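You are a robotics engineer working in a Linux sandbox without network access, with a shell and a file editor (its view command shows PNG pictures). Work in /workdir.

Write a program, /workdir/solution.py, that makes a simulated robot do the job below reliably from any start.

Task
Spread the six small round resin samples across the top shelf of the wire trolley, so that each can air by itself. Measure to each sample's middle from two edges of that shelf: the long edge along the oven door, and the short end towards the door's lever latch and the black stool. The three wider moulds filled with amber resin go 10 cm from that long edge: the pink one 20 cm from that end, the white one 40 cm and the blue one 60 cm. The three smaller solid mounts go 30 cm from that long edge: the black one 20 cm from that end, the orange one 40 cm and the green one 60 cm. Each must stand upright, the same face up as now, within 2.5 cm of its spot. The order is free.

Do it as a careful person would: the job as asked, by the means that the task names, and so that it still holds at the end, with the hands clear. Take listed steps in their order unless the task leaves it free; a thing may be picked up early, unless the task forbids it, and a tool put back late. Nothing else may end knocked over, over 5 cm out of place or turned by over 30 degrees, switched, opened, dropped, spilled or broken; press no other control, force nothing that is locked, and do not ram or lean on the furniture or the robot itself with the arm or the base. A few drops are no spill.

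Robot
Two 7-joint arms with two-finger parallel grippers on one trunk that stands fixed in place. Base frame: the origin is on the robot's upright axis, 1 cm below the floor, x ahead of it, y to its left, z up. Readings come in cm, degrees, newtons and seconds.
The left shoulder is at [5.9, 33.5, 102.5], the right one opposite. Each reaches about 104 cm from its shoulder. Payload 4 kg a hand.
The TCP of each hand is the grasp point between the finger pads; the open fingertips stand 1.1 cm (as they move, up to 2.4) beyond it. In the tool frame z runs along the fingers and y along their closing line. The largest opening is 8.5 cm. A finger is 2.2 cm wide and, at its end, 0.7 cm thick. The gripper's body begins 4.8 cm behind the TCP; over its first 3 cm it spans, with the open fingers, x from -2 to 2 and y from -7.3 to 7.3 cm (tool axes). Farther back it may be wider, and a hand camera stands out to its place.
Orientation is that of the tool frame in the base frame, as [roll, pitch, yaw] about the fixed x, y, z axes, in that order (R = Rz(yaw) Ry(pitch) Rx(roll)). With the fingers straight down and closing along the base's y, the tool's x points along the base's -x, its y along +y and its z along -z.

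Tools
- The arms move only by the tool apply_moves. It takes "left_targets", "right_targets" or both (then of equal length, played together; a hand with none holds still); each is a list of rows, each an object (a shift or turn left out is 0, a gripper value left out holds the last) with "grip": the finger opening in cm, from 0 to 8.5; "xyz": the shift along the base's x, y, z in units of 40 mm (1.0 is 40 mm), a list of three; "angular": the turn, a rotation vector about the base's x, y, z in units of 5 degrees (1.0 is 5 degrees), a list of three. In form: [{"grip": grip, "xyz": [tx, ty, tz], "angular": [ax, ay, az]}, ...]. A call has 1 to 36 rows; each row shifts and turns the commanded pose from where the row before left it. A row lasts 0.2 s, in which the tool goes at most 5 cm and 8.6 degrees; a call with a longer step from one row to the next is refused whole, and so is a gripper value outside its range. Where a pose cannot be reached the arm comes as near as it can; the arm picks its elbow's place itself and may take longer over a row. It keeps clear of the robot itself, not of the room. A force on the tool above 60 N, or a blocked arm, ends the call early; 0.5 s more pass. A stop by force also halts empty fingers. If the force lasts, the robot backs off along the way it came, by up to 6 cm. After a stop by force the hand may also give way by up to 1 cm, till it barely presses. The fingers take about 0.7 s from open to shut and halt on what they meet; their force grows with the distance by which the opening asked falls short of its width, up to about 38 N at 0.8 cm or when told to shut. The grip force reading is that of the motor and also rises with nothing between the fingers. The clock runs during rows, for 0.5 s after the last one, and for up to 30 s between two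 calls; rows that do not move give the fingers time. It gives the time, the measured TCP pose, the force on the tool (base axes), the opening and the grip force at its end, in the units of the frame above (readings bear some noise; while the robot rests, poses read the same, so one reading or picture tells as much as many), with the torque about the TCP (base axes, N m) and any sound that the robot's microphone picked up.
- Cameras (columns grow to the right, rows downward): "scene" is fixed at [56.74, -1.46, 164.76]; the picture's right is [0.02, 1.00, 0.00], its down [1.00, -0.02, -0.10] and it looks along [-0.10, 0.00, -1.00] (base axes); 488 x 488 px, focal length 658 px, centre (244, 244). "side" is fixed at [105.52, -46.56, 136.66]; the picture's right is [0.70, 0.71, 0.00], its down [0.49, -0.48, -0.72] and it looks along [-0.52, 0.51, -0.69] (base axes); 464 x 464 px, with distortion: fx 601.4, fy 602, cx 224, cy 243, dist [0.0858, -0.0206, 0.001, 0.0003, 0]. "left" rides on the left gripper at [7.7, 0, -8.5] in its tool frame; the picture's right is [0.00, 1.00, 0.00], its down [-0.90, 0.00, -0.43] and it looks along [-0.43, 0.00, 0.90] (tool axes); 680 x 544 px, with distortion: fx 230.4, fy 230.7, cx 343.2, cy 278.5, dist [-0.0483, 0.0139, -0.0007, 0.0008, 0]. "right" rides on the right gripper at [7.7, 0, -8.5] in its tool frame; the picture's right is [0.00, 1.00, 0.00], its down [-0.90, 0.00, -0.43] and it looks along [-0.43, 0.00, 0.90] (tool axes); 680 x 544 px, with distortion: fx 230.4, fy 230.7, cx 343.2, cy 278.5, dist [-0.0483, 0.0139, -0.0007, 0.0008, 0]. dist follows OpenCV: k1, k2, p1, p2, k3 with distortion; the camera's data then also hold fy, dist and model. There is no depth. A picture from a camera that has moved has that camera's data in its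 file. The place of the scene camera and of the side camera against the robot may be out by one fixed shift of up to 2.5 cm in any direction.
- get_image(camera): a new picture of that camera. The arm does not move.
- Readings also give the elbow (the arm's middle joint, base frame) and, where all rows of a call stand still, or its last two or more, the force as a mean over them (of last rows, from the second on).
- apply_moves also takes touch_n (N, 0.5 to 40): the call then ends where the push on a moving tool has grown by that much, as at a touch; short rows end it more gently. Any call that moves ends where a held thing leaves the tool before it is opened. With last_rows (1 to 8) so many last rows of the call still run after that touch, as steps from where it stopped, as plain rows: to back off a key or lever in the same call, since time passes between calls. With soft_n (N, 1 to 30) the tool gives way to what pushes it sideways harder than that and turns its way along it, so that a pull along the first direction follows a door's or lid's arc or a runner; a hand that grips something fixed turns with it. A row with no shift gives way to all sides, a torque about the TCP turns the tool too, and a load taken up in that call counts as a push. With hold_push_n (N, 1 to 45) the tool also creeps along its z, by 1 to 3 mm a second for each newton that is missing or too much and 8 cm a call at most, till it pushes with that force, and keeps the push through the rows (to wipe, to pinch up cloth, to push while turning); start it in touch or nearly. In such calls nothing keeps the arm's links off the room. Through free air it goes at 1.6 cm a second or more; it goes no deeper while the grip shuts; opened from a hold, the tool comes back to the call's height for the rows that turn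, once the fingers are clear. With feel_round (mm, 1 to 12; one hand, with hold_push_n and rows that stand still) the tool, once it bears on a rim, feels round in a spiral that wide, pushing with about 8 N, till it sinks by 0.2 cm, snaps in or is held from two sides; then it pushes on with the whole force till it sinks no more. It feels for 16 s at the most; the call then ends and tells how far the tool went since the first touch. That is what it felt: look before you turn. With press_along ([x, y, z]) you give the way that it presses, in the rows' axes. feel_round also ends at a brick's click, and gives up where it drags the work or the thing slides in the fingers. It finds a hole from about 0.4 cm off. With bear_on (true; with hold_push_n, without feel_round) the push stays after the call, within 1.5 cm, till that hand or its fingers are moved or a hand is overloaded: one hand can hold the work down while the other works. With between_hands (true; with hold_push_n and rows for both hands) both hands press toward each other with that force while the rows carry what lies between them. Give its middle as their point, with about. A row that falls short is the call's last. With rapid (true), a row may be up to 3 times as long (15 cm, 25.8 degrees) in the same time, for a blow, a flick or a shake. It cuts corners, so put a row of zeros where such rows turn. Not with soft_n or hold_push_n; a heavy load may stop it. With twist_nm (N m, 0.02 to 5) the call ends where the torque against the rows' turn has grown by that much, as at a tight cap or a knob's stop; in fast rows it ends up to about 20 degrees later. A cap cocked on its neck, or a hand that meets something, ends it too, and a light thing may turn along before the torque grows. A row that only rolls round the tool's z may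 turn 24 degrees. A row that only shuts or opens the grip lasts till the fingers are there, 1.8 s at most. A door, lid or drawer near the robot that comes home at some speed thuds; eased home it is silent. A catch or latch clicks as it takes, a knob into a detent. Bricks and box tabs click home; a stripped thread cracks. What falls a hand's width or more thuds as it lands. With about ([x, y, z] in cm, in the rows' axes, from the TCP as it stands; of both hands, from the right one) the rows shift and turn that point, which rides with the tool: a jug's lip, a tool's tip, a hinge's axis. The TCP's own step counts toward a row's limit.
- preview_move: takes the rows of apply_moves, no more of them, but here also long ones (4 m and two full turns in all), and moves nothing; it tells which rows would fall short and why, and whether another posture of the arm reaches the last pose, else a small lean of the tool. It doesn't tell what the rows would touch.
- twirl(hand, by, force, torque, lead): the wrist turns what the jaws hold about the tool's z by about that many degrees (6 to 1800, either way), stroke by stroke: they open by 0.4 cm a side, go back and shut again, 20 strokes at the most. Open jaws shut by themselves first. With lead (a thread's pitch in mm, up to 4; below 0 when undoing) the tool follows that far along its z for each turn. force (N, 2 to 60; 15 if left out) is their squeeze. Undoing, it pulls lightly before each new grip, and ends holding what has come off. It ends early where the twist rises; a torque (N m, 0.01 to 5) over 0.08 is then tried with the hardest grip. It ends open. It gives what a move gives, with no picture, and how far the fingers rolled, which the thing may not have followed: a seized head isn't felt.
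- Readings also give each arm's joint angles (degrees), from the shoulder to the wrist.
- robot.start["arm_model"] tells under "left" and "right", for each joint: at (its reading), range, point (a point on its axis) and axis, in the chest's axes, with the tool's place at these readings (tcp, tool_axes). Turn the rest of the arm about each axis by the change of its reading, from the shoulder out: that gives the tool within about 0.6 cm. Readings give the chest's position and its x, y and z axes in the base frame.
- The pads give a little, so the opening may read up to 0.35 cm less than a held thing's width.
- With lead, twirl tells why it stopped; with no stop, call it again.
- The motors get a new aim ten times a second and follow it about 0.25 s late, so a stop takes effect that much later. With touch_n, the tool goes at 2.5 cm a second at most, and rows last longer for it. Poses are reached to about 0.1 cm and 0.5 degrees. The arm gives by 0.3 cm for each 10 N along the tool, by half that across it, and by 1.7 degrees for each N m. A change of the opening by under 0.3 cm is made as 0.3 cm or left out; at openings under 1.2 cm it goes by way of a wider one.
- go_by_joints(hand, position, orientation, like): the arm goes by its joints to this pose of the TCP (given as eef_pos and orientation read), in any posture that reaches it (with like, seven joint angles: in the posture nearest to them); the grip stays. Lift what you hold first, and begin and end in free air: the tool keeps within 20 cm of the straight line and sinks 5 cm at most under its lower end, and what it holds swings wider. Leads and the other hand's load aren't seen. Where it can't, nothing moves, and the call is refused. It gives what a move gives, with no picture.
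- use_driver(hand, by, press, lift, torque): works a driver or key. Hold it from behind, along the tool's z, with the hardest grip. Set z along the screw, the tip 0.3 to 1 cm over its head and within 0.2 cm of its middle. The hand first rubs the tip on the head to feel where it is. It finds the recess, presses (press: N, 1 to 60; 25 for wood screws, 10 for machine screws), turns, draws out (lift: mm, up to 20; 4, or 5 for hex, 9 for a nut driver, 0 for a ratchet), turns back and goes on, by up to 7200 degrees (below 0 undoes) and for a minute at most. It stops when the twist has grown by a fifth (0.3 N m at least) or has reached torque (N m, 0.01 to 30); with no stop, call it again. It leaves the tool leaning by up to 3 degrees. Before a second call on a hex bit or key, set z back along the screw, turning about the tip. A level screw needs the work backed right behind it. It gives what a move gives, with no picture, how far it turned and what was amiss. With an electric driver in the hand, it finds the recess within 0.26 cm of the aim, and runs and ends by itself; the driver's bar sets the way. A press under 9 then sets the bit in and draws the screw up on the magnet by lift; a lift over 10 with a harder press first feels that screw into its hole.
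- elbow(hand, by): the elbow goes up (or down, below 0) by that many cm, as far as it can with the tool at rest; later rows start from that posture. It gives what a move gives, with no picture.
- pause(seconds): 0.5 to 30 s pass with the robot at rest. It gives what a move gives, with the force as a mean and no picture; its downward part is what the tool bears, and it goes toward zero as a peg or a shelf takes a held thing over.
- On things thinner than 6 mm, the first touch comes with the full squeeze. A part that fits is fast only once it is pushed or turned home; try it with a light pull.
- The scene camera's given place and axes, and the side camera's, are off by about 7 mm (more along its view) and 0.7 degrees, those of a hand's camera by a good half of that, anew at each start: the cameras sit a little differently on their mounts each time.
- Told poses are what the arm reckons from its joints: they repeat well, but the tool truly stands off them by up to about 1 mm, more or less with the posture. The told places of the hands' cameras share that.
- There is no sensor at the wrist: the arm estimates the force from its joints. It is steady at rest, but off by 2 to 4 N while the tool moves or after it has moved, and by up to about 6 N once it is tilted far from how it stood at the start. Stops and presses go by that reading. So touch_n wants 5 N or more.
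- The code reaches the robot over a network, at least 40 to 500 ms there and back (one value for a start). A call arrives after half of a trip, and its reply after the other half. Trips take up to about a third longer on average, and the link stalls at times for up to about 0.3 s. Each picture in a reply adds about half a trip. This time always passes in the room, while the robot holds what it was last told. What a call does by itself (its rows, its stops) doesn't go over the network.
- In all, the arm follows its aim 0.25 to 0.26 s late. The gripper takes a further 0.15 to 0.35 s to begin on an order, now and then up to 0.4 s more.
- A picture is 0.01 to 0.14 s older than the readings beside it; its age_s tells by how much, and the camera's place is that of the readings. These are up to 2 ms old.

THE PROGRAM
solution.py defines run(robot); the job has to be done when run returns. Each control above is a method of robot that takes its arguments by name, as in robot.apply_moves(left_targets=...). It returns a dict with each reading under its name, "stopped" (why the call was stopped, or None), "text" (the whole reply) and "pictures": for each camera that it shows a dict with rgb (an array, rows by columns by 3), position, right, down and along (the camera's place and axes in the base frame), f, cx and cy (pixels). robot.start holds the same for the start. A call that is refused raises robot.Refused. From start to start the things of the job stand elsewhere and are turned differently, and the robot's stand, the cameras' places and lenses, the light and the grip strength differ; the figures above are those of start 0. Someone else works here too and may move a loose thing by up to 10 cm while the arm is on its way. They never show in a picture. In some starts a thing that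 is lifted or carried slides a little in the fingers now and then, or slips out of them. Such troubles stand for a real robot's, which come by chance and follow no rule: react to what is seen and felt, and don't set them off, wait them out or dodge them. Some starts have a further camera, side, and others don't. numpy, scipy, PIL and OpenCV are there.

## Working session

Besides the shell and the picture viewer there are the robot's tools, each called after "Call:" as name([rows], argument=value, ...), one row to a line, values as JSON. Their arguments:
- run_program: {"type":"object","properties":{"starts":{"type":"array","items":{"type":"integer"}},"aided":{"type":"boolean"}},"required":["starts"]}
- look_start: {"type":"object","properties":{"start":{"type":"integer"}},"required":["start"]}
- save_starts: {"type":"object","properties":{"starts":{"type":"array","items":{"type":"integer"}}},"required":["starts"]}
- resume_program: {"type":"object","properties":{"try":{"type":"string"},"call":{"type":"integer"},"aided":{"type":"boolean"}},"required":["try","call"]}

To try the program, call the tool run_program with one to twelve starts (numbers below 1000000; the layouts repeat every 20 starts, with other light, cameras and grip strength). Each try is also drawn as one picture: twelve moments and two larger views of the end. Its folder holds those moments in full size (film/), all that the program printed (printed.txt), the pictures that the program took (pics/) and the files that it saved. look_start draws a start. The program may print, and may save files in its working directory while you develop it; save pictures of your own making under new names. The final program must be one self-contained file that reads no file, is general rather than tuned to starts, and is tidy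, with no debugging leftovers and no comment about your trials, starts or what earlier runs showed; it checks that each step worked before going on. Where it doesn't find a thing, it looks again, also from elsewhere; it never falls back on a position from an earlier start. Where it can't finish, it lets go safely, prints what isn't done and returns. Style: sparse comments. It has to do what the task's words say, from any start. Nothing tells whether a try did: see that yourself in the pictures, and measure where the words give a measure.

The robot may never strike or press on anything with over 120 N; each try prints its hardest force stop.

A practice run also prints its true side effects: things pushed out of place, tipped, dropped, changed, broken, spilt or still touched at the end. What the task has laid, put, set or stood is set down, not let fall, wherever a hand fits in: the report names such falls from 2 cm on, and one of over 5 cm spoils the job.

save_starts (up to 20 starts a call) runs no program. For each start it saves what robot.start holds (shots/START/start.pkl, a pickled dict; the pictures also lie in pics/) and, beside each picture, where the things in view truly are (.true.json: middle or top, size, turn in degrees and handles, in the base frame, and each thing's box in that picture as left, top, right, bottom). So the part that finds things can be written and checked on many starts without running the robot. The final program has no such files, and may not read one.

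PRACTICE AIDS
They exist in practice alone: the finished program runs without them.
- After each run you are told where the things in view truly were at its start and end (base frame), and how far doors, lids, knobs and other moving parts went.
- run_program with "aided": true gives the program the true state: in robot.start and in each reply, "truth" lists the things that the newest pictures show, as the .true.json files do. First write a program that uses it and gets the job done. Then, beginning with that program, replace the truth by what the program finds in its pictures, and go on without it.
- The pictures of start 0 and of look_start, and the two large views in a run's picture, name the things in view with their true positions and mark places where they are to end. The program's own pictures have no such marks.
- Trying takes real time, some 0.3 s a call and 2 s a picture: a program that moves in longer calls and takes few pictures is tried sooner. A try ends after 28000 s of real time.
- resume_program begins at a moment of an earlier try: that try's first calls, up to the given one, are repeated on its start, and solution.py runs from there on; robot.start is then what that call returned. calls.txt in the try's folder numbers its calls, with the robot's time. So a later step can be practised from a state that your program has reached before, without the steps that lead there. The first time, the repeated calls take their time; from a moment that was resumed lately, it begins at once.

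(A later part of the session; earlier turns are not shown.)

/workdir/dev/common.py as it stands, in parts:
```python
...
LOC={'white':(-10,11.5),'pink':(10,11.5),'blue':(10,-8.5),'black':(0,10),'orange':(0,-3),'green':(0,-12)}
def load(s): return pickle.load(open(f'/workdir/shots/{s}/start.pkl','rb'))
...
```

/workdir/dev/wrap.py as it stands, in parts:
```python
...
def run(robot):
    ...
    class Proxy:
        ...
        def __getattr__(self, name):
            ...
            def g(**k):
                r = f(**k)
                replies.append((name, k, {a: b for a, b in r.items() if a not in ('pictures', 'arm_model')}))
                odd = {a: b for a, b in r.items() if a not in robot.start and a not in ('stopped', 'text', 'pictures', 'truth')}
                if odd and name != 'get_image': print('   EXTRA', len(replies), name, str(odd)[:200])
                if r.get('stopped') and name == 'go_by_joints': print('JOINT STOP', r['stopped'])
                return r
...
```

```bash
cd /workdir; for d in runs/007_*; do echo "== $d"; grep -v "^   \|^PLAN" $d/printed.txt | cut -c1-200; grep "EXTRA" $d/printed.txt | head -3 | cut -c1-250;  grep "STOP" $d/printed.txt | sed 's/.*STOP//' | sed 's/row [0-9]*//' | sort | uniq -c; done; python - <<'E'
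import pickle
t,r=pickle.load(open('runs/007_start8/replies.pkl','rb'))
print(type(t), str(t)[:300])
for k in (10,11,20,21,22): print(r[k][0], list(r[k][2].keys())[-6:], len(r[k][2].get('truth') or []))
print(r[21][2]['text'][:1500])
E
```

```text
== runs/007_start1
All six samples stand at their spots.
   EXTRA 1 apply_moves {"left joints allow a turn about the tool's z of": [360.0, -50.0]}
   EXTRA 3 apply_moves {"right joints allow a turn about the tool's z of": [360.0, -80.0]}
   EXTRA 5 apply_moves {"left joints allow a turn about the tool's z of": [60.0, -360.0]}
      4  stopped in  (left hand): the force on the tool changed by as much as was asked; the commanded pose now l
      1  stopped in  (right hand): the force on the tool changed by as much as was asked; the commanded pose now 
== runs/007_start10
The black sample is not between the fingers; aiming again.
All six samples stand at their spots.
   EXTRA 2 apply_moves {"right joints allow a turn about the tool's z of": [360.0, -70.0]}
   EXTRA 4 apply_moves {"left joints allow a turn about the tool's z of": [50.0, -360.0]}
   EXTRA 6 apply_moves {"left joints allow a turn about the tool's z of": [110.0, -340.0]}
      3  stopped in  (right hand): the force on the tool changed by as much as was asked; the commanded pose now 
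== runs/007_start12
The black sample is not between the fingers; aiming again.
All six samples stand at their spots.
   EXTRA 1 apply_moves {"left joints allow a turn about the tool's z of": [360.0, -40.0]}
   EXTRA 3 apply_moves {"right joints allow a turn about the tool's z of": [360.0, -40.0]}
   EXTRA 5 apply_moves {"left joints allow a turn about the tool's z of": [90.0, -360.0]}
      1  stopped in  (left hand): the force on the tool changed by as much as was asked; the commanded pose now l
      3  stopped in  (right hand): the force on the tool changed by as much as was asked; the commanded pose now 
== runs/007_start13
All six samples stand at their spots.
   EXTRA 3 apply_moves {"left joints allow a turn about the tool's z of": [60.0, -360.0]}
   EXTRA 5 apply_moves {"left joints allow a turn about the tool's z of": [110.0, -340.0]}
   EXTRA 7 apply_moves {"left joints allow a turn about the tool's z of": [140.0, -310.0]}
      2  stopped in  (left hand): the force on the tool changed by as much as was asked; the commanded pose now l
      2  stopped in  (right hand): the force on the tool changed by as much as was asked; the commanded pose now 
== runs/007_start2
All six samples stand at their spots.
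   EXTRA 2 apply_moves {"right joints allow a turn about the tool's z of": [360.0, -60.0]}
   EXTRA 4 apply_moves {"left joints allow a turn about the tool's z of": [30.0, -350.0]}
   EXTRA 6 apply_moves {"left joints allow a turn about the tool's z of": [90.0, -320.0]}
      4  stopped in  (left hand): the force on the tool changed by as much as was asked; the commanded pose now l
      1  stopped in  (left hand): the force on the tool changed by as much as was asked; the commanded pose now li
      1  stopped in  (right hand): the force on the tool changed by as much as was asked; the commanded pose now 
      2  stopped in  (right hand): the force on the tool changed by as much as was asked; the commanded pose now l
== runs/007_start3
All six samples stand at their spots.
   EXTRA 1 apply_moves {"left joints allow a turn about the tool's z of": [40.0, -360.0]}
   EXTRA 3 apply_moves {"right joints allow a turn about the tool's z of": [360.0, -70.0]}
   EXTRA 5 apply_moves {"left joints allow a turn about the tool's z of": [50.0, -360.0]}
      1  stopped in  (left hand): the force on the tool changed by as much as was asked; the commanded pose now l
      4  stopped in  (right hand): the force on the tool changed by as much as was asked; the commanded pose now 
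== runs/007_start4
The green sample is not between the fingers; aiming again.
All six samples stand at their spots.
   EXTRA 1 apply_moves {"left joints allow a turn about the tool's z of": [360.0, -40.0]}
   EXTRA 3 apply_moves {"right joints allow a turn about the tool's z of": [360.0, -80.0]}
   EXTRA 5 apply_moves {"left joints allow a turn about the tool's z of": [60.0, -360.0]}
      4  stopped in  (left hand): the force on the tool changed by as much as was asked; the commanded pose now l
      1  stopped in  (right hand): the force on the tool changed by as much as was asked; the commanded pose now 
== runs/007_start5
The black sample is not between the fingers; aiming again.
All six samples stand at their spots.
   EXTRA 2 apply_moves {"right joints allow a turn about the tool's z of": [360.0, -60.0]}
   EXTRA 4 apply_moves {"left joints allow a turn about the tool's z of": [50.0, -360.0]}
   EXTRA 6 apply_moves {"left joints allow a turn about the tool's z of": [110.0, -340.0]}
      2  stopped in  (left hand): the force on the tool changed by as much as was asked; the commanded pose now l
      1  stopped in  (right hand): the force on the tool changed by as much as was asked; the commanded pose now 
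== runs/007_start6
All six samples stand at their spots.
   EXTRA 1 apply_moves {"left joints allow a turn about the tool's z of": [360.0, -40.0]}
   EXTRA 4 apply_moves {"left joints allow a turn about the tool's z of": [70.0, -360.0]}
   EXTRA 6 apply_moves {"left joints allow a turn about the tool's z of": [120.0, -350.0]}
      1  stopped in  (left hand): the force on the tool changed by as much as was asked; the commanded pose now l
      2  stopped in  (right hand): the force on the tool changed by as much as was asked; the commanded pose now 
== runs/007_start7
All six samples stand at their spots.
   EXTRA 1 apply_moves {"left joints allow a turn about the tool's z of": [70.0, -360.0]}
   EXTRA 3 apply_moves {"right joints allow a turn about the tool's z of": [360.0, -60.0]}
   EXTRA 5 apply_moves {"left joints allow a turn about the tool's z of": [50.0, -360.0]}
      5  stopped in  (right hand): the force on the tool changed by as much as was asked; the commanded pose now 
== runs/007_start8
All six samples stand at their spots.
   EXTRA 1 apply_moves {"left joints allow a turn about the tool's z of": [360.0, -60.0]}
   EXTRA 3 apply_moves {"right joints allow a turn about the tool's z of": [360.0, -60.0]}
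   EXTRA 5 apply_moves {"left joints allow a turn about the tool's z of": [70.0, -360.0]}
      3  stopped in  (left hand): the force on the tool changed by as much as was asked; the commanded pose now l
      2  stopped in  (left hand): the force on the tool changed by as much as was asked; the commanded pose now li
      1  stopped in  (right hand): the force on the tool changed by as much as was asked; the commanded pose now 
== runs/007_start9
The orange sample is not between the fingers; aiming again.
All six samples stand at their spots.
   EXTRA 1 apply_moves {"left joints allow a turn about the tool's z of": [360.0, -40.0]}
   EXTRA 3 apply_moves {"right joints allow a turn about the tool's z of": [360.0, -70.0]}
   EXTRA 5 apply_moves {"left joints allow a turn about the tool's z of": [50.0, -360.0]}
      3  stopped in  (left hand): the force on the tool changed by as much as was asked; the commanded pose now l
<class 'list'> [{'name': 'filled resin mould', 'centre': [67.6, 23.1, 60.6], 'size': [4.2, 4.1, 2.6], 'yaw': 0.0, 'tilt': 0, 'foot_top_z': [59.3, 61.9]}, {'name': 'wire trolley top shelf', 'top': [56.8, 12.3, 59.3], 'size': [36.0, 70.0], 'yaw': -4.0}, {'name': 'filled resin mould', 'centre': [47.7, 24.5, 60.6], 's
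apply_moves ['right_joint angles', 'right_elbow', "left joints allow a turn about the tool's z of", 'chest position', 'chest axes', 'truth'] 7
go_by_joints ['right_finger_force', 'right_joint angles', 'right_elbow', 'chest position', 'chest axes', 'truth'] 7
apply_moves ['right_joint angles', 'right_elbow', "right joints allow a turn about the tool's z of", 'chest position', 'chest axes', 'truth'] 9
get_image ['stopped', 'text', 'taken', 'truth'] 9
apply_moves ['right_joint angles', 'right_elbow', "right joints allow a turn about the tool's z of", 'chest position', 'chest axes', 'truth'] 9
taken
```

```bash
cd /workdir/dev && sed -i "s/if a not in robot.start and a not in/if a not in robot.start and 'allow a turn' not in a and a not in/" wrap.py && cat > check.py <<'E'
import sys,pickle,glob,numpy as np
from common import LOC
G={'pink':(9.55,-18.5),'white':(9.55,1.5),'blue':(9.55,21.5),'black':(-10.45,-18.5),'orange':(-10.45,1.5),'green':(-10.45,21.5)}
def frame(th):
    sh=[t for t in th if 'top shelf' in t['name']][0]
    a=np.radians(sh['yaw']);R=np.array([[np.cos(a),np.sin(a)],[-np.sin(a),np.cos(a)]])
    A=[(0,0)];B=[sh['top'][:2]]
    for t in th:
        if 'resin' in t['name']:
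            l=R@(np.array(t['centre'][:2])-sh['top'][:2]);n=min(LOC,key=lambda k:np.hypot(*(l-LOC[k])))
            A.append(LOC[n]);B.append(t['centre'][:2])
    A=np.array(A,float);B=np.array(B);a0=A-A.mean(0);b0=B-B.mean(0)
    yaw=np.arctan2((a0[:,0]*b0[:,1]-a0[:,1]*b0[:,0]).sum(),(a0*b0).sum())
    return np.array(sh['top']),np.array([[np.cos(yaw),-np.sin(yaw),0],[np.sin(yaw),np.cos(yaw),0],[0,0,1]])
for d in sorted(sum([glob.glob('/workdir/runs/'+p) for p in sys.argv[1:]],[]),key=lambda d:(d.split('/')[-1][:3],int(d.split('start')[-1]))):
    t0,rep=pickle.load(open(d+'/replies.pkl','rb'))
    msgs=[l.strip() for l in open(d+'/printed.txt') if l.strip() and not l.startswith(('   ','PLAN'))]
    line=d.split('/')[-1]+' t=%d calls=%d '%([r for r in rep if 't' in r[2]][-1][2]['t'],len(rep))
    ev=[]
    fmax=0
    for k,(n,a,r) in enumerate(rep):
        if r.get('stopped') and 'changed by as much' not in r['stopped']: ev.append(f'{k+1} STOP '+r['stopped'][:120])
        for h in('left','right'):
            if h+'_force' in r: fmax=max(fmax,np.linalg.norm(r[h+'_force']))
        for key in r:
            if 'sound' in key or 'heard' in key: ev.append(f'{k+1} {key} {r[key]}')
    line+='Fmax %.0f '%fmax
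    if t0:
        c,R=frame(t0);top=c
        held=None
        for k,(n,a,r) in enumerate(rep):
            for t in r['truth']:
                if 'top shelf' in t['name']: top=np.array(t['top'])
            if n=='apply_moves':
                h='left' if 'left_targets' in a else 'right';p=np.array(r[h+'_eef_pos'])
                s=[t for t in r['truth'] if 'resin' in t['name']]
                if not s: continue
                t=min(s,key=lambda t:np.linalg.norm(t['centre']-p));o=np.array(t['centre'])-p
                if r[h+'_finger_gap']<4.4:
                    if held is None: held=o
                    elif abs(o[2]-held[2])>0.25 or t['tilt']>3: ev.append(f'{k+1} slide {t["name"][-5:]} {(o-held).round(1)} tilt {t["tilt"]} gap {r[h+"_finger_gap"]}');held=o
                else: held=None
        ends={}
        looks=[r for n,a,r in rep if n=='get_image'][-4:]
        for r in looks:
            for t in r['truth']:
                if 'resin' in t['name']:
                    l=(np.array(t['centre'])-top)@R
                    n=min([g for g in G if (g in('pink','white','blue'))==('mould' in t['name'])],key=lambda g:np.hypot(*(l[:2]-G[g])))
                    ends[n]=max(ends.get(n,(0,0)),(np.hypot(*(l[:2]-G[n])),t['tilt']))
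        ok=len(ends)==6 and all(e[0]<2.5 and e[1]<5 for e in ends.values())
        line+=('OK ' if ok else 'FAIL ')+' '.join('%s %.1f/%d'%(n[:3],*ends[n]) for n in G if n in ends)+' trolley %.1f'%np.linalg.norm(top-c)
    print(line)
    for e in ev+[m for m in msgs if 'All six' not in m]: print('      ',e[:170])
E
python check.py '007_*'; cat core.py wrap.py > ../solution.py
```

```text
007_start1 t=265 calls=112 Fmax 4 OK pin 0.1/0 whi 0.1/0 blu 0.1/0 bla 0.7/0 ora 0.7/0 gre 0.7/0 trolley 0.0
007_start2 t=292 calls=145 Fmax 7 OK pin 0.2/0 whi 0.2/0 blu 0.2/0 bla 0.7/0 ora 0.9/0 gre 0.8/0 trolley 0.0
       41 slide mount [-0.  -0.2 -0.3] tilt 1 gap 3.12
       113 slide mould [-0.1  0.1 -0.8] tilt 1 gap 3.94
       114 slide mould [ 0.9  0.2 -0.6] tilt 1 gap 3.82
007_start3 t=224 calls=112 Fmax 4 OK pin 0.2/0 whi 0.1/0 blu 0.1/0 bla 0.5/0 ora 0.8/0 gre 0.7/0 trolley 0.1
007_start4 t=241 calls=117 Fmax 3 OK pin 0.2/0 whi 0.3/0 blu 0.3/0 bla 0.7/0 ora 1.1/0 gre 0.9/0 trolley 0.0
       The green sample is not between the fingers; aiming again.
007_start5 t=218 calls=116 Fmax 4 OK pin 0.2/0 whi 0.3/0 blu 0.0/0 bla 1.0/0 ora 1.0/0 gre 0.8/0 trolley 0.0
       The black sample is not between the fingers; aiming again.
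007_start6 t=237 calls=111 Fmax 5 OK pin 0.2/0 whi 0.1/0 blu 0.1/0 bla 0.8/0 ora 0.9/0 gre 0.9/0 trolley 0.0
007_start7 t=216 calls=111 Fmax 3 OK pin 0.3/0 whi 0.2/0 blu 0.2/0 bla 1.0/0 ora 1.0/0 gre 0.9/0 trolley 0.0
007_start8 t=240 calls=127 Fmax 4 OK pin 0.2/0 whi 0.1/0 blu 0.1/0 bla 0.7/0 ora 0.7/0 gre 0.8/0 trolley 0.1
       84 slide mould [-2.  -0.6 -1.5] tilt 1 gap 3.65
007_start9 t=233 calls=118 Fmax 5 OK pin 0.3/0 whi 0.4/0 blu 0.4/0 bla 0.9/0 ora 1.0/0 gre 0.7/0 trolley 0.0
       The orange sample is not between the fingers; aiming again.
007_start10 t=225 calls=116 Fmax 3 OK pin 0.3/0 whi 0.3/0 blu 0.2/0 bla 1.1/0 ora 0.9/0 gre 0.8/0 trolley 0.0
       The black sample is not between the fingers; aiming again.
007_start12 t=248 calls=117 Fmax 6 OK pin 0.4/0 whi 0.0/0 blu 0.3/0 bla 0.9/0 ora 0.9/0 gre 1.0/0 trolley 0.0
       The black sample is not between the fingers; aiming again.
007_start13 t=222 calls=110 Fmax 5 OK pin 0.3/0 whi 0.1/0 blu 0.1/0 bla 0.8/0 ora 0.6/0 gre 0.6/0 trolley 0.0
```

Call:
run_program(starts=[14,15,16,17,18,19,20,22,27,34,38,42], aided=true)

```text
start 14: the program ran to its end; ended at 238 s after 111 calls; force stops 0; side effects: none; picture: runs/008_start14/film.png
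truly, at the start (base frame, cm): filled resin mould middle [53.8, 16.1, 60.6], turned 5.0 degrees; wire trolley top shelf top [44.2, 4.3, 59.3], turned 2.0 degrees; filled resin mould middle [33.8, 15.5, 60.6], turned 5.0 degrees; filled resin mould middle [54.4, -3.9, 60.6], turned 5.0 degrees; resin mount middle [43.9, 14.3, 60.2], turned 5.0 degrees; resin mount middle [44.2, 1.3, 60.2], turned 5.0 degrees; resin mount middle [44.5, -7.6, 60.2], turned 5.0 degrees; flash drive middle [45.1, -26.6, 59.7], turned 5.0 degrees; bake oven door latch middle [103.3, -10.6, 85.9], turned to 0.0 degrees (shut 0.0, open 90.0)
truly, at the end (base frame, cm): filled resin mould middle [54.4, -13.6, 60.6], turned -19.0 degrees; wire trolley top shelf top [44.2, 4.3, 59.3], turned 2.0 degrees; filled resin mould middle [53.7, 6.2, 60.6], turned -15.0 degrees; filled resin mould middle [53.0, 26.2, 60.6], turned 34.0 degrees; resin mount middle [35.1, -14.2, 60.2], turned -12.0 degrees; resin mount middle [34.4, 5.8, 60.2], turned 17.0 degrees; resin mount middle [33.7, 25.7, 60.2], turned 37.0 degrees; flash drive middle [45.1, -26.6, 59.7], turned 5.0 degrees
truly, parts that move: bake oven door latch turns from 0 (shut) to 90 (open) degrees: 0 at the start, 0 to 0 on the way, 0 at the end

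start 15: the program ran to its end; ended at 261 s after 130 calls; force stops 0; side effects: none; picture: runs/008_start15/film.png
truly, at the start (base frame, cm): filled resin mould middle [69.2, 33.9, 59.8], turned 6.0 degrees; wire trolley top shelf top [59.6, 22.0, 58.5], turned 2.0 degrees; filled resin mould middle [49.2, 33.1, 59.8], turned 6.0 degrees; filled resin mould middle [70.0, 13.9, 59.8], turned 6.0 degrees; resin mount middle [59.2, 32.0, 59.4], turned 6.0 degrees; resin mount middle [59.7, 19.0, 59.4], turned 6.0 degrees; resin mount middle [60.1, 10.0, 59.4], turned 6.0 degrees; flash drive middle [60.9, -8.9, 59.0], turned 6.0 degrees
truly, at the end (base frame, cm): filled resin mould middle [70.2, 4.0, 59.8], turned -30.0 degrees; wire trolley top shelf top [59.6, 22.0, 58.5], turned 2.0 degrees; filled resin mould middle [69.1, 24.1, 59.8], turned -2.0 degrees; filled resin mould middle [68.4, 44.1, 59.8], turned 32.0 degrees; resin mount middle [50.8, 3.4, 59.4], turned -26.0 degrees; resin mount middle [49.9, 23.4, 59.4], turned 13.0 degrees; resin mount middle [49.1, 43.4, 59.4], turned 42.0 degrees
truly, parts that move: bake oven door turns from 0 (shut) to 100 (open) degrees: 0 at the start, 0 to 0 on the way, 0 at the end; bake oven door latch turns from 0 (shut) to 90 (open) degrees: 0 at the start, 0 to 0 on the way, 0 at the end

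start 16: the program ran to its end; ended at 239 s after 124 calls; force stops 0; side effects: none; picture: runs/008_start16/film.png
truly, at the start (base frame, cm): filled resin mould middle [74.8, 6.3, 59.4], turned -6.0 degrees; wire trolley top shelf top [63.0, -3.4, 58.1], turned -9.0 degrees; filled resin mould middle [55.0, 9.6, 59.4], turned -6.0 degrees; filled resin mould middle [71.5, -13.4, 59.4], turned -6.0 degrees; resin mount middle [64.7, 6.4, 59.0], turned -6.0 degrees; resin mount middle [62.5, -6.4, 59.0], turned -6.0 degrees; resin mount middle [61.1, -15.3, 59.0], turned -6.0 degrees; flash drive middle [57.9, -34.0, 58.6], turned -6.0 degrees; bake oven door latch middle [92.2, -26.8, 84.8], turned to 0.0 degrees (shut 0.0, open 90.0)
truly, at the end (base frame, cm): filled resin mould middle [69.7, -23.2, 59.4], turned -26.0 degrees; wire trolley top shelf top [63.0, -3.4, 58.1], turned -9.0 degrees; filled resin mould middle [72.8, -3.3, 59.4], turned -23.0 degrees; filled resin mould middle [76.2, 16.4, 59.4], turned -40.0 degrees; resin mount middle [50.6, -19.9, 59.0], turned -24.0 degrees; resin mount middle [53.9, -0.2, 59.0], turned 3.0 degrees; resin mount middle [57.1, 19.4, 59.0], turned 25.0 degrees; flash drive middle [58.0, -34.0, 58.6], turned -6.0 degrees
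truly, parts that move: bake oven door latch turns from 0 (shut) to 90 (open) degrees: 0 at the start, 0 to 0 on the way, 0 at the end; bake oven door turns from 0 (shut) to 100 (open) degrees: 0 at the start, 0 to 0 on the way, 0 at the end

start 17: the program ran to its end; ended at 230 s after 112 calls; force stops 0; side effects: none; picture: runs/008_start17/film.png
truly, at the start (base frame, cm): filled resin mould middle [70.6, 25.7, 60.8], turned 3.0 degrees; wire trolley top shelf top [60.4, 14.4, 59.5], turned -1.0 degrees; filled resin mould middle [50.6, 26.1, 60.8], turned 3.0 degrees; filled resin mould middle [70.3, 5.7, 60.8], turned 3.0 degrees; resin mount middle [60.6, 24.4, 60.4], turned 3.0 degrees; resin mount middle [60.4, 11.4, 60.4], turned 3.0 degrees; resin mount middle [60.2, 2.4, 60.4], turned 3.0 degrees; flash drive middle [59.9, -16.6, 59.9], turned 3.0 degrees
truly, at the end (base frame, cm): filled resin mould middle [69.7, -4.2, 60.8], turned -22.0 degrees; wire trolley top shelf top [60.4, 14.4, 59.5], turned -1.0 degrees; filled resin mould middle [69.9, 15.9, 60.8], turned -4.0 degrees; filled resin mould middle [70.4, 35.8, 60.8], turned 28.0 degrees; resin mount middle [50.4, -3.9, 60.4], turned -27.0 degrees; resin mount middle [50.8, 16.2, 60.4], turned 11.0 degrees; resin mount middle [51.2, 36.2, 60.4], turned 35.0 degrees
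truly, parts that move: bake oven door turns from 0 (shut) to 100 (open) degrees: 0 at the start, 0 to 0 on the way, 0 at the end

start 18: the program ran to its end; ended at 230 s after 125 calls; force stops 0; side effects: none; picture: runs/008_start18/film.png
truly, at the start (base frame, cm): filled resin mould middle [75.5, 10.5, 60.2], turned -4.0 degrees; wire trolley top shelf top [64.1, 0.4, 58.9], turned -7.0 degrees; filled resin mould middle [55.6, 13.1, 60.2], turned -4.0 degrees; filled resin mould middle [72.9, -9.3, 60.2], turned -4.0 degrees; resin mount middle [65.4, 10.3, 59.8], turned -4.0 degrees; resin mount middle [63.7, -2.6, 59.8], turned -4.0 degrees; resin mount middle [62.6, -11.5, 59.8], turned -4.0 degrees; flash drive middle [60.1, -30.4, 59.3], turned -4.0 degrees
truly, at the end (base frame, cm): filled resin mould middle [71.5, -19.0, 60.2], turned -20.0 degrees; wire trolley top shelf top [64.1, 0.4, 58.9], turned -7.0 degrees; filled resin mould middle [73.7, 0.9, 60.2], turned -19.0 degrees; filled resin mould middle [76.5, 20.7, 60.2], turned 27.0 degrees; resin mount middle [52.3, -16.5, 59.8], turned -21.0 degrees; resin mount middle [54.8, 3.3, 59.8], turned 5.0 degrees; resin mount middle [57.4, 23.0, 59.8], turned 27.0 degrees; flash drive middle [60.1, -30.4, 59.3], turned -4.0 degrees

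start 19: the program ran to its end; ended at 266 s after 150 calls; force stops 0; side effects: none; picture: runs/008_start19/film.png
truly, at the start (base frame, cm): filled resin mould middle [66.3, 10.9, 59.7], turned 6.0 degrees; wire trolley top shelf top [56.9, -1.1, 58.4], turned 3.0 degrees; filled resin mould middle [46.3, 9.9, 59.7], turned 6.0 degrees; filled resin mould middle [67.3, -9.1, 59.7], turned 6.0 degrees; resin mount middle [56.4, 8.9, 59.3], turned 6.0 degrees; resin mount middle [57.0, -4.1, 59.3], turned 6.0 degrees; resin mount middle [57.5, -13.1, 59.3], turned 6.0 degrees; flash drive middle [58.4, -32.0, 58.9], turned 6.0 degrees
truly, at the end (base frame, cm): filled resin mould middle [67.5, -19.1, 59.7], turned -28.0 degrees; wire trolley top shelf top [56.9, -1.1, 58.4], turned 3.0 degrees; filled resin mould middle [66.3, 1.0, 59.7], turned -11.0 degrees; filled resin mould middle [65.6, 21.1, 59.7], turned 29.0 degrees; resin mount middle [48.0, -20.1, 59.3], turned -30.0 degrees; resin mount middle [47.2, -0.1, 59.3], turned 16.0 degrees; resin mount middle [46.1, 20.0, 59.3], turned 37.0 degrees; flash drive middle [58.4, -32.0, 58.9], turned 6.0 degrees
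truly, parts that move: bake oven door turns from 0 (shut) to 100 (open) degrees: 0 at the start, 0 to 0 on the way, 0 at the end; bake oven door latch turns from 0 (shut) to 90 (open) degrees: 0 at the start, 0 to 0 on the way, 0 at the end

start 20: the program ran to its end; ended at 221 s after 113 calls; force stops 0; side effects: none; picture: runs/008_start20/film.png
truly, at the start (base frame, cm): filled resin mould middle [69.1, 3.6, 60.3], turned 4.0 degrees; wire trolley top shelf top [59.2, -7.9, 59.0], turned 0.0 degrees; filled resin mould middle [49.1, 3.5, 60.3], turned 4.0 degrees; filled resin mould middle [69.2, -16.4, 60.3], turned 4.0 degrees; resin mount middle [59.1, 2.1, 59.9], turned 4.0 degrees; resin mount middle [59.2, -10.9, 59.9], turned 4.0 degrees; resin mount middle [59.2, -19.9, 59.9], turned 4.0 degrees; flash drive middle [59.4, -38.9, 59.5], turned 4.0 degrees; bake oven door latch middle [98.1, -10.2, 85.6], turned to 0.0 degrees (shut 0.0, open 90.0)
truly, at the end (base frame, cm): filled resin mould middle [69.0, -26.3, 60.3], turned -19.0 degrees; wire trolley top shelf top [59.2, -7.9, 59.0], turned 0.0 degrees; filled resin mould middle [68.8, -6.3, 60.3], turned -14.0 degrees; filled resin mould middle [68.6, 13.7, 60.3], turned 25.0 degrees; resin mount middle [49.4, -26.3, 59.9], turned -15.0 degrees; resin mount middle [49.4, -6.5, 59.9], turned 45.0 degrees; resin mount middle [49.4, 13.5, 59.9], turned 37.0 degrees; flash drive middle [59.4, -38.9, 59.5], turned 4.0 degrees
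truly, parts that move: bake oven door latch turns from 0 (shut) to 90 (open) degrees: 0 at the start, 0 to 0 on the way, 0 at the end; bake oven door turns from 0 (shut) to 100 (open) degrees: 0 at the start, 0 to 0 on the way, 0 at the end

start 22: the program ran to its end; ended at 396 s after 174 calls; force stops 0; side effects: none; picture: runs/008_start22/film.png
truly, at the start (base frame, cm): filled resin mould middle [83.7, 14.0, 60.1], turned 2.0 degrees; wire trolley top shelf top [73.5, 2.7, 58.8], turned -1.0 degrees; filled resin mould middle [63.7, 14.3, 60.1], turned 2.0 degrees; filled resin mould middle [83.4, -6.0, 60.1], turned 2.0 degrees; resin mount middle [73.7, 12.7, 59.7], turned 2.0 degrees; resin mount middle [73.5, -0.3, 59.7], turned 2.0 degrees; resin mount middle [73.3, -9.3, 59.7], turned 2.0 degrees; flash drive middle [73.0, -28.3, 59.3], turned 2.0 degrees
truly, at the end (base frame, cm): filled resin mould middle [82.8, -16.0, 60.1], turned -22.0 degrees; wire trolley top shelf top [73.5, 2.7, 58.8], turned -1.0 degrees; filled resin mould middle [83.2, 4.0, 60.1], turned 0.0 degrees; filled resin mould middle [83.8, 24.1, 60.1], turned 28.0 degrees; resin mount middle [63.6, -15.5, 59.7], turned -21.0 degrees; resin mount middle [64.0, 4.4, 59.7], turned -1.0 degrees; resin mount middle [64.3, 24.3, 59.7], turned 26.0 degrees
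truly, parts that move: bake oven door turns from 0 (shut) to 100 (open) degrees: 0 at the start, 0 to 0 on the way, 0 at the end; bake oven door latch turns from 0 (shut) to 90 (open) degrees: 0 at the start, 0 to 0 on the way, 0 at the end

start 27: the program ran to its end; ended at 208 s after 111 calls; force stops 0; side effects: none; picture: runs/008_start27/film.png
truly, at the start (base frame, cm): filled resin mould middle [73.2, 6.0, 58.9], turned 6.0 degrees; wire trolley top shelf top [63.7, -5.9, 57.6], turned 2.0 degrees; filled resin mould middle [53.2, 5.2, 58.9], turned 6.0 degrees; filled resin mould middle [74.0, -14.0, 58.9], turned 6.0 degrees; resin mount middle [63.3, 4.1, 58.5], turned 6.0 degrees; resin mount middle [63.8, -8.9, 58.5], turned 6.0 degrees; resin mount middle [64.2, -17.9, 58.5], turned 6.0 degrees; flash drive middle [65.0, -36.8, 58.0], turned 6.0 degrees
truly, at the end (base frame, cm): filled resin mould middle [74.0, -23.7, 58.9], turned -16.0 degrees; wire trolley top shelf top [63.7, -5.9, 57.6], turned 2.0 degrees; filled resin mould middle [73.2, -3.9, 58.9], turned -10.0 degrees; filled resin mould middle [72.6, 16.1, 58.9], turned 24.0 degrees; resin mount middle [54.7, -24.5, 58.5], turned -12.0 degrees; resin mount middle [53.9, -4.6, 58.5], turned 13.0 degrees; resin mount middle [53.2, 15.4, 58.5], turned 37.0 degrees; flash drive middle [65.0, -36.8, 58.0], turned 6.0 degrees
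truly, parts that move: bake oven door latch turns from 0 (shut) to 90 (open) degrees: 0 at the start, 0 to 0 on the way, 0 at the end; bake oven door turns from 0 (shut) to 100 (open) degrees: 0 at the start, 0 to 0 on the way, 0 at the end

start 34: the program ran to its end; ended at 296 s after 141 calls; force stops 0; side effects: none; picture: runs/008_start34/film.png
truly, at the start (base frame, cm): filled resin mould middle [53.8, 16.1, 59.1], turned 5.0 degrees; wire trolley top shelf top [44.2, 4.3, 57.8], turned 2.0 degrees; filled resin mould middle [33.8, 15.5, 59.1], turned 5.0 degrees; filled resin mould middle [54.4, -3.9, 59.1], turned 5.0 degrees; resin mount middle [43.9, 14.3, 58.7], turned 5.0 degrees; resin mount middle [44.2, 1.3, 58.7], turned 5.0 degrees; resin mount middle [44.5, -7.6, 58.7], turned 5.0 degrees; flash drive middle [45.1, -26.6, 58.3], turned 5.0 degrees
truly, at the end (base frame, cm): filled resin mould middle [54.2, -13.5, 59.1], turned -22.0 degrees; wire trolley top shelf top [44.2, 4.3, 57.8], turned 2.0 degrees; filled resin mould middle [53.6, 6.3, 59.1], turned -16.0 degrees; filled resin mould middle [53.1, 26.3, 59.1], turned 34.0 degrees; resin mount middle [35.0, -14.2, 58.7], turned -17.0 degrees; resin mount middle [34.3, 5.6, 58.7], turned 17.0 degrees; resin mount middle [33.8, 25.8, 58.7], turned 37.0 degrees; flash drive middle [45.1, -26.6, 58.3], turned 5.0 degrees

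start 38: the program ran to its end; ended at 253 s after 111 calls; force stops 0; side effects: none; picture: runs/008_start38/film.png
truly, at the start (base frame, cm): filled resin mould middle [75.5, 10.5, 60.3], turned -4.0 degrees; wire trolley top shelf top [64.1, 0.4, 59.0], turned -7.0 degrees; filled resin mould middle [55.6, 13.1, 60.3], turned -4.0 degrees; filled resin mould middle [72.9, -9.3, 60.3], turned -4.0 degrees; resin mount middle [65.4, 10.3, 59.9], turned -4.0 degrees; resin mount middle [63.7, -2.6, 59.9], turned -4.0 degrees; resin mount middle [62.6, -11.5, 59.9], turned -4.0 degrees; flash drive middle [60.1, -30.4, 59.4], turned -4.0 degrees
truly, at the end (base frame, cm): filled resin mould middle [71.4, -19.3, 60.3], turned -24.0 degrees; wire trolley top shelf top [64.1, 0.4, 59.0], turned -7.0 degrees; filled resin mould middle [73.7, 0.7, 60.3], turned -20.0 degrees; filled resin mould middle [76.2, 20.5, 60.3], turned 18.0 degrees; resin mount middle [52.0, -16.8, 59.9], turned -20.0 degrees; resin mount middle [54.7, 3.1, 59.9], turned 14.0 degrees; resin mount middle [57.2, 22.9, 59.9], turned 24.0 degrees; flash drive middle [60.1, -30.4, 59.4], turned -4.0 degrees

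start 42: the program ran to its end; ended at 594 s after 268 calls; force stops 0; side effects: none; picture: runs/008_start42/film.png
truly, at the start (base frame, cm): filled resin mould middle [83.7, 14.0, 58.9], turned 2.0 degrees; wire trolley top shelf top [73.5, 2.7, 57.6], turned -1.0 degrees; filled resin mould middle [63.7, 14.4, 58.9], turned 2.0 degrees; filled resin mould middle [83.4, -6.0, 58.9], turned 2.0 degrees; resin mount middle [73.7, 12.7, 58.5], turned 2.0 degrees; resin mount middle [73.5, -0.3, 58.5], turned 2.0 degrees; resin mount middle [73.3, -9.3, 58.5], turned 2.0 degrees; flash drive middle [73.0, -28.3, 58.1], turned 2.0 degrees
truly, at the end (base frame, cm): filled resin mould middle [82.8, -15.9, 58.9], turned -23.0 degrees; wire trolley top shelf top [73.5, 2.7, 57.6], turned -1.0 degrees; filled resin mould middle [83.2, 4.2, 58.9], turned 0.0 degrees; filled resin mould middle [83.5, 24.1, 58.9], turned 29.0 degrees; resin mount middle [63.7, -15.6, 58.5], turned -21.0 degrees; resin mount middle [63.9, 4.5, 58.5], turned 10.0 degrees; resin mount middle [64.1, 24.3, 58.5], turned 26.0 degrees
truly, parts that move: bake oven door turns from 0 (shut) to 100 (open) degrees: 0 at the start, 0 to 0 on the way, 0 at the end; bake oven door latch turns from 0 (shut) to 90 (open) degrees: 0 at the start, 0 to 0 on the way, 0 at the end
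```

```bash
cd /workdir/dev && python check.py '008_*'; echo; awk 'NR>1' ../runs/007_start8/printed.txt | grep -n "" | sed -n '95,135p' | cut -c1-190
```

```text
008_start14 t=237 calls=111 Fmax 4 OK pin 0.3/0 whi 0.1/0 blu 0.2/0 bla 0.9/0 ora 0.8/0 gre 0.6/0 trolley 0.0
008_start15 t=261 calls=130 Fmax 5 OK pin 0.3/0 whi 0.2/0 blu 0.3/0 bla 1.0/0 ora 0.9/0 gre 0.9/0 trolley 0.0
       69 STOP stopped in row 11 (left hand): the held thing left the tool; the commanded pose is now the measured one
       69 slide mount [ 1.3 -3.  -1.2] tilt 10 gap 2.48
       115 slide mould [ 0.3 -0.2 -1.3] tilt 1 gap 3.84
       The green sample was not carried all the way; looking for it again.
       The pink sample is not between the fingers; aiming again.
008_start16 t=239 calls=124 Fmax 4 OK pin 0.3/0 whi 0.2/0 blu 0.3/0 bla 0.9/0 ora 1.0/0 gre 0.9/0 trolley 0.0
       97 STOP stopped in row 8 (left hand): the held thing left the tool; the commanded pose is now the measured one
       68 slide mount [-0.1  0.1 -0.3] tilt 0 gap 3.13
       97 slide mould [ 3.6 -1.3 -1.5] tilt 0 gap 2.99
       The blue sample was not carried all the way; looking for it again.
008_start17 t=230 calls=112 Fmax 5 OK pin 0.1/0 whi 0.2/0 blu 0.1/0 bla 0.8/0 ora 0.8/0 gre 0.9/0 trolley 0.0
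008_start18 t=230 calls=125 Fmax 5 OK pin 0.3/0 whi 0.2/0 blu 0.3/0 bla 0.9/0 ora 0.9/0 gre 0.9/0 trolley 0.0
       84 STOP stopped in row 21 (left hand): the held thing left the tool; the commanded pose is now the measured one
       84 slide mould [-4.3 -2.2 -1.5] tilt 0 gap 3.24
       The blue sample was not carried all the way; looking for it again.
008_start19 t=266 calls=150 Fmax 5 OK pin 0.1/0 whi 0.1/0 blu 0.3/0 bla 0.6/0 ora 0.8/0 gre 0.7/0 trolley 0.0
       40 STOP stopped in row 15 (right hand): the held thing left the tool; the commanded pose is now the measured one
       53 STOP stopped in row 6 (right hand): the held thing left the tool; the commanded pose is now the measured one
       108 STOP stopped in row 20 (right hand): the held thing left the tool; the commanded pose is now the measured one
       40 slide mount [ 1.9  5.7 -1.5] tilt 0 gap 2.48
       53 slide mount [ 1.3  4.3 -1.4] tilt 0 gap 2.48
       108 slide mould [-4.1  1.8 -1.3] tilt 0 gap 2.96
       The black sample was not carried all the way; looking for it again.
       The black sample was not carried all the way; looking for it again.
       The pink sample was not carried all the way; looking for it again.
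008_start20 t=221 calls=113 Fmax 4 OK pin 0.2/0 whi 0.1/0 blu 0.1/0 bla 0.6/0 ora 0.7/0 gre 0.8/0 trolley 0.0
       The orange sample is not between the fingers; aiming again.
       The orange sample is not between the fingers; aiming again.
008_start22 t=395 calls=174 Fmax 6 OK pin 0.1/0 whi 0.1/0 blu 0.4/0 bla 0.9/0 ora 0.9/0 gre 0.9/0 trolley 0.0
       The orange sample is not between the fingers; aiming again.
       Looking again: the white sample was not seen standing where expected.
008_start27 t=207 calls=111 Fmax 4 OK pin 0.3/0 whi 0.1/0 blu 0.3/0 bla 0.8/0 ora 0.7/0 gre 0.9/0 trolley 0.0
008_start34 t=296 calls=141 Fmax 3 OK pin 0.4/0 whi 0.2/0 blu 0.2/0 bla 0.8/0 ora 0.6/0 gre 0.7/0 trolley 0.0
       41 STOP stopped in row 12 (right hand): the held thing left the tool; the commanded pose is now the measured one
       41 slide mount [ 2.   5.6 -1.5] tilt 0 gap 2.48
       The black sample was not carried all the way; looking for it again.
       Looking again: the black sample was not seen standing where expected.
008_start38 t=253 calls=111 Fmax 5 OK pin 0.2/0 whi 0.1/0 blu 0.1/0 bla 0.7/0 ora 0.8/0 gre 0.7/0 trolley 0.0
008_start42 t=594 calls=268 Fmax 7 OK pin 0.1/0 whi 0.2/0 blu 0.1/0 bla 1.0/0 ora 0.8/0 gre 0.7/0 trolley 0.0
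       Looking again: the white sample was not seen standing where expected.
       Looking again: the white sample was not seen standing where expected.
       Looking again: the white sample was not seen standing where expected.
       Looking again: the white sample was not seen standing where expected.
       Looking again: the white sample was not seen standing where expected.

95:   EXTRA 52 apply_moves {"left joints allow a turn about the tool's z of": [80.0, -360.0]}
96:   glide left t 122.5 [-9.91 11.56  2.55] err 0.10 F [-1.7, 0.7, -0.8] gap 8.51 0.1 j [-2, 62, -20, 108, 59, 20, 108] ez 122.21 
97:   look 16 left
98:   locate white 1 [-10.01  11.51] 1.00
99:   EXTRA 54 apply_moves {'left_mean force': [-1.52, 0.58, -0.34], 'right_mean force': [0.0, -1.21, -1.35], "left joints allow a turn about the tool's z of": [80.0, -360.0]}
100:   EXTRA 55 apply_moves {"left joints allow a turn about the tool's z of": [80.0, -360.0]}
101:   glide left t 125.4 [-9.9  11.65  4.02] err 0.10 F [-2.9, -0.3, -2.3] gap 4.06 16.3 j [-4, 61, -22, 109, 58, 22, 109] ez 123.2 
102:   EXTRA 56 apply_moves {"left joints allow a turn about the tool's z of": [40.0, -360.0]}
103:   glide left t 128.5 [9.63 1.51 4.04] err 0.09 F [-1.3, 0.7, -1.6] gap 3.9 17.2 j [4, 78, -37, 59, 45, 55, 136] ez 111.7 
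104:   EXTRA 57 apply_moves {"left joints allow a turn about the tool's z of": [40.0, -360.0], 'stopped in row 13 (left hand)': "the force on the tool changed by as much as was asked; the co
105:   glide left t 131.9 [9.7  1.58 2.61] err 0.28 F [-0.5, 0.8, -0.1] gap 3.9 16.9 j [4, 79, -36, 58, 46, 55, 137] ez 110.6 STOP stopped in row 13 (left hand): the force on the tool change
106:   EXTRA 58 apply_moves {'left_mean force': [-0.49, 0.7, -0.45], 'right_mean force': [-0.52, -0.96, -0.81], "left joints allow a turn about the tool's z of": [40.0, -360.0]}
107:   EXTRA 59 apply_moves {"left joints allow a turn about the tool's z of": [40.0, -360.0]}
108:   glide left t 134.8 [9.63 1.58 9.  ] err 0.07 F [-0.8, 0.5, -1.3] gap 6.21 0.0 j [3, 73, -38, 60, 44, 59, 137] ez 115.02 
109:   look 17 left
110:   locate white 1 [9.7  1.59] 1.00
111:PLAN [4.0, 'green', 'left', 0, -13.6, 8.5, [-9.6, 21.6], 21.4, 5.1] shelf [56.67 12.29 59.37] -4.04 drive 10
112:   EXTRA 61 apply_moves {"left joints allow a turn about the tool's z of": [50.0, -360.0]}
113:   glide left t 137.1 [  0.15 -11.96   9.71] err 0.11 F [-1.3, 0.3, -0.9] gap 6.21 0.1 j [15, 69, -39, 71, 46, 55, 131] ez 117.7 
114:   EXTRA 62 apply_moves {'left_mean force': [-1.95, 0.74, -0.42], 'right_mean force': [-0.51, -0.98, -0.82], "left joints allow a turn about the tool's z of": [50.0, -360.0]}
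115:   look 18 left
116:   locate green 1 [  0.06 -12.  ] 0.93
117:   EXTRA 64 apply_moves {"left joints allow a turn about the tool's z of": [50.0, -360.0]}
118:   glide left t 140.3 [  0.02 -11.97   4.56] err 0.06 F [-1.4, 1.1, -1.0] gap 8.51 0.0 j [16, 74, -37, 70, 48, 51, 131] ez 114.21 
119:   look 19 left
120:   locate green 1 [ -0.03 -11.94] 0.93
121:   EXTRA 66 apply_moves {"left joints allow a turn about the tool's z of": [50.0, -360.0]}
122:   glide left t 142.6 [  0.01 -11.96   2.57] err 0.08 F [-1.6, -0.7, -2.0] gap 8.51 0.1 j [17, 76, -36, 70, 49, 49, 130] ez 112.99 
123:   look 20 left
124:   locate green 1 [ -0.07 -11.92] 0.94
125:   EXTRA 68 apply_moves {'left_mean force': [-1.6, -0.71, -1.94], 'right_mean force': [-0.59, -0.93, -0.93], "left joints allow a turn about the tool's z of": [50.0, -360.0]}
126:   EXTRA 69 apply_moves {"left joints allow a turn about the tool's z of": [50.0, -360.0]}
127:   glide left t 146.1 [  0.01 -11.95   4.08] err 0.02 F [-1.5, 0.6, -2.9] gap 3.2 18.3 j [16, 74, -36, 70, 48, 50, 130] ez 114.09 
128:   EXTRA 70 apply_moves {"left joints allow a turn about the tool's z of": [80.0, -360.0]}
129:   glide left t 150.2 [-9.6  21.57  4.16] err 0.06 F [0.3, 2.6, -2.6] gap 3.2 17.1 j [-16, 60, -20, 109, 54, 21, 112] ez 123.59 
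130:   EXTRA 71 apply_moves {"left joints allow a turn about the tool's z of": [80.0, -360.0], 'stopped in row 14 (left hand)': "the force on the tool changed by as much as was asked; the co
131:   glide left t 153.6 [-9.62 21.54  2.6 ] err 0.23 F [-0.7, 0.3, -0.9] gap 3.2 17.6 j [-15, 62, -18, 108, 55, 19, 111] ez 122.4 STOP stopped in row 14 (left hand): the force on the tool 
132:   EXTRA 72 apply_moves {'left_mean force': [-0.83, 0.24, -1.03], 'right_mean force': [-0.24, -0.57, -0.9], "left joints allow a turn about the tool's z of": [80.0, -360.0]}
133:   EXTRA 73 apply_moves {"left joints allow a turn about the tool's z of": [80.0, -360.0]}
134:   glide left t 156.5 [-9.6  21.55  9.1 ] err 0.10 F [0.0, 0.0, -1.4] gap 5.18 0.1 j [-20, 55, -26, 110, 50, 28, 116] ez 127.0 
135:   look 21 left
```

```bash
cd /workdir/runs && for s in 22 42 34; do echo == $s; grep -B7 -A0 "Looking again" 008_start$s/printed.txt | grep -v EXTRA | cut -c1-150; grep "locate [a-z]* [456] " 008_start$s/printed.txt | head -12; done; ls 008_start42/pics | head -12
```

```text
== 22
   glide left t 158.2 [-10.45  11.45   4.79] err 0.06 F [-1.3, 0.7, 1.3] gap 8.47 0.1 j [49, 71, 38, 102, 49, -20, 85] ez 115.7 
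   look 21 left
   locate white 1 [-10.08  11.57] 0.83
   glide left t 161.3 [-10.7   11.55   2.73] err 0.11 F [-0.4, -0.4, 1.4] gap 8.47 0.0 j [50, 74, 39, 101, 46, -22, 85] ez 113.4 
   look 22 left
   locate white 1 [-10.17  11.57] 0.45
   locate white 1 [-10.17  11.57] 0.45
Looking again: the white sample was not seen standing where expected.
   locate pink 6 [10.   11.48] 0.91
   locate white 6 [-9.97 11.51] 0.40
   locate blue 6 [10.   -8.49] 0.91
   locate black 6 [ 0.09 10.03] 0.87
   locate orange 6 [ 0.03 -2.98] 0.95
   locate green 6 [  0.06 -11.94] 0.92
   locate pink 6 [10.   11.45] 0.88
   locate white 6 [-10.    11.57] 0.65
   locate blue 6 [10.03 -8.49] 0.89
   locate black 6 [ -9.57 -18.37] 0.85
   locate orange 6 [-9.51  1.57] 0.64
   locate green 6 [-9.69 21.48] 0.74
== 42
   glide left t 131.3 [-10.43  11.5    4.77] err 0.08 F [-0.9, 2.8, 4.0] gap 8.53 0.1 j [49, 73, 38, 101, 49, -20, 85] ez 114.71 
   look 19 left
   locate white 1 [-10.01  11.55] 0.81
   glide left t 133.6 [-10.56  11.61   2.75] err 0.09 F [1.5, 4.6, 3.4] gap 8.53 0.0 j [50, 76, 39, 100, 46, -22, 85] ez 112.4 
   look 20 left
   locate white 1 [-9.95 11.55] 0.49
   locate white 1 [-9.95 11.55] 0.49
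Looking again: the white sample was not seen standing where expected.
--
   glide left t 195.1 [-10.37  11.42   4.84] err 0.13 F [1.9, 4.0, 2.8] gap 8.53 0.0 j [14, 68, -17, 100, 123, 29, 42] ez 118.61 
   look 28 left
   locate white 1 [-10.02  11.48] 0.83
   glide left t 197.6 [-10.66  11.51   2.73] err 0.14 F [2.0, 2.6, 2.1] gap 8.53 0.1 j [13, 71, -18, 99, 127, 31, 39] ez 116.52 
   look 29 left
   locate white 1 [-9.94 11.49] 0.43
   locate white 1 [-9.94 11.49] 0.43
Looking again: the white sample was not seen standing where expected.
--
   glide left t 255.4 [-10.48  11.54   4.82] err 0.04 F [2.1, 2.6, 2.8] gap 8.53 0.1 j [13, 68, -17, 100, 124, 30, 42] ez 118.43 
   look 37 left
   locate white 1 [-10.03  11.54] 0.80
   glide left t 257.9 [-10.61  11.5    2.76] err 0.06 F [2.9, 2.3, 1.7] gap 8.53 0.1 j [13, 71, -18, 99, 126, 32, 40] ez 116.4 
   look 38 left
   locate white 1 [-9.97 11.54] 0.42
   locate white 1 [-9.97 11.54] 0.42
Looking again: the white sample was not seen standing where expected.
--
   glide left t 318.3 [-10.5   11.48   4.75] err 0.04 F [0.7, 2.7, 0.9] gap 8.53 0.1 j [13, 68, -18, 100, 124, 30, 42] ez 118.61 
   look 46 left
   locate white 1 [-9.96 11.53] 0.82
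   glide left t 320.7 [-10.53  11.54   2.74] err 0.07 F [0.6, 1.4, 1.6] gap 8.53 0.1 j [13, 71, -18, 99, 126, 31, 40] ez 116.6 
   look 47 left
   locate white 1 [-9.96 11.62] 0.48
   locate white 1 [-9.96 11.62] 0.48
Looking again: the white sample was not seen standing where expected.
--
   glide left t 379.7 [-10.66  11.53   4.77] err 0.15 F [1.2, 3.4, 2.9] gap 8.53 0.1 j [14, 68, -17, 100, 123, 30, 41] ez 118.6 
   look 55 left
   locate white 1 [-10.05  11.52] 0.80
   glide left t 382.0 [-10.55  11.56   2.79] err 0.07 F [1.7, 3.4, 2.5] gap 8.53 0.0 j [12, 71, -18, 99, 127, 31, 40] ez 116.59 
   look 56 left
   locate white 1 [-10.05  11.55] 0.45
   locate white 1 [-10.05  11.55] 0.45
Looking again: the white sample was not seen standing where expected.
   locate pink 6 [ 9.98 11.44] 0.90
   locate white 6 [-9.94 11.57] 0.46
   locate blue 6 [10.02 -8.5 ] 0.94
   locate black 6 [ 0.09 10.03] 0.83
   locate orange 6 [ 0.   -2.99] 0.90
   locate green 6 [  0.03 -11.97] 0.95
   locate pink 6 [ 9.98 11.46] 0.84
   locate white 6 [-9.98 11.56] 0.60
   locate blue 6 [10.03 -8.49] 0.92
   locate black 6 [ -9.5  -18.54] 0.86
   locate orange 6 [-9.64  1.56] 0.66
   locate green 6 [-9.85 21.47] 0.75
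== 34
   glide right t 100.0 [ -6.9  -10.6    4.17] err 8.27 F [1.4, 0.1, -0.4] gap 2.48 0.0 j [16, 67, -36, 111, 80, 33, 88] ez 119.0 STOP stopped in row 1
The black sample was not carried all the way; looking for it again.
   glide right t 103.0 [ -6.9  -10.64   8.95] err 0.06 F [0.4, -1.3, -2.0] gap 5.17 0.0 j [13, 62, -40, 112, 72, 37, 94] ez 122.6 
   look 13 right
   locate black 1 [ -8.22 -11.58] 0.13
   locate black 1 [-19.42  -9.46] 0.26
Looking again: the black sample was not seen standing where expected.
   locate pink 6 [10.03 11.48] 0.87
   locate white 6 [-10.03  11.51] 0.65
   locate blue 6 [10.   -8.52] 0.86
   locate black 6 [ 0.1  10.01] 0.91
   locate orange 6 [ 0.03 -3.02] 0.93
   locate green 6 [  0.08 -11.98] 0.87
   locate pink 6 [10.04 11.5 ] 0.90
   locate white 6 [-10.06  11.59] 0.31
   locate blue 6 [10.   -8.52] 0.93
   locate black 6 [-4.86 -5.08] 0.31
   locate orange 6 [-9.88  1.51] 0.60
   locate green 6 [  0.06 -12.03] 0.93
000_left.json
000_left.png
000_right.json
000_right.png
000_scene.json
000_scene.png
000_side.json
000_side.png
007_left.json
007_left.png
009_left.json
009_left.png
```

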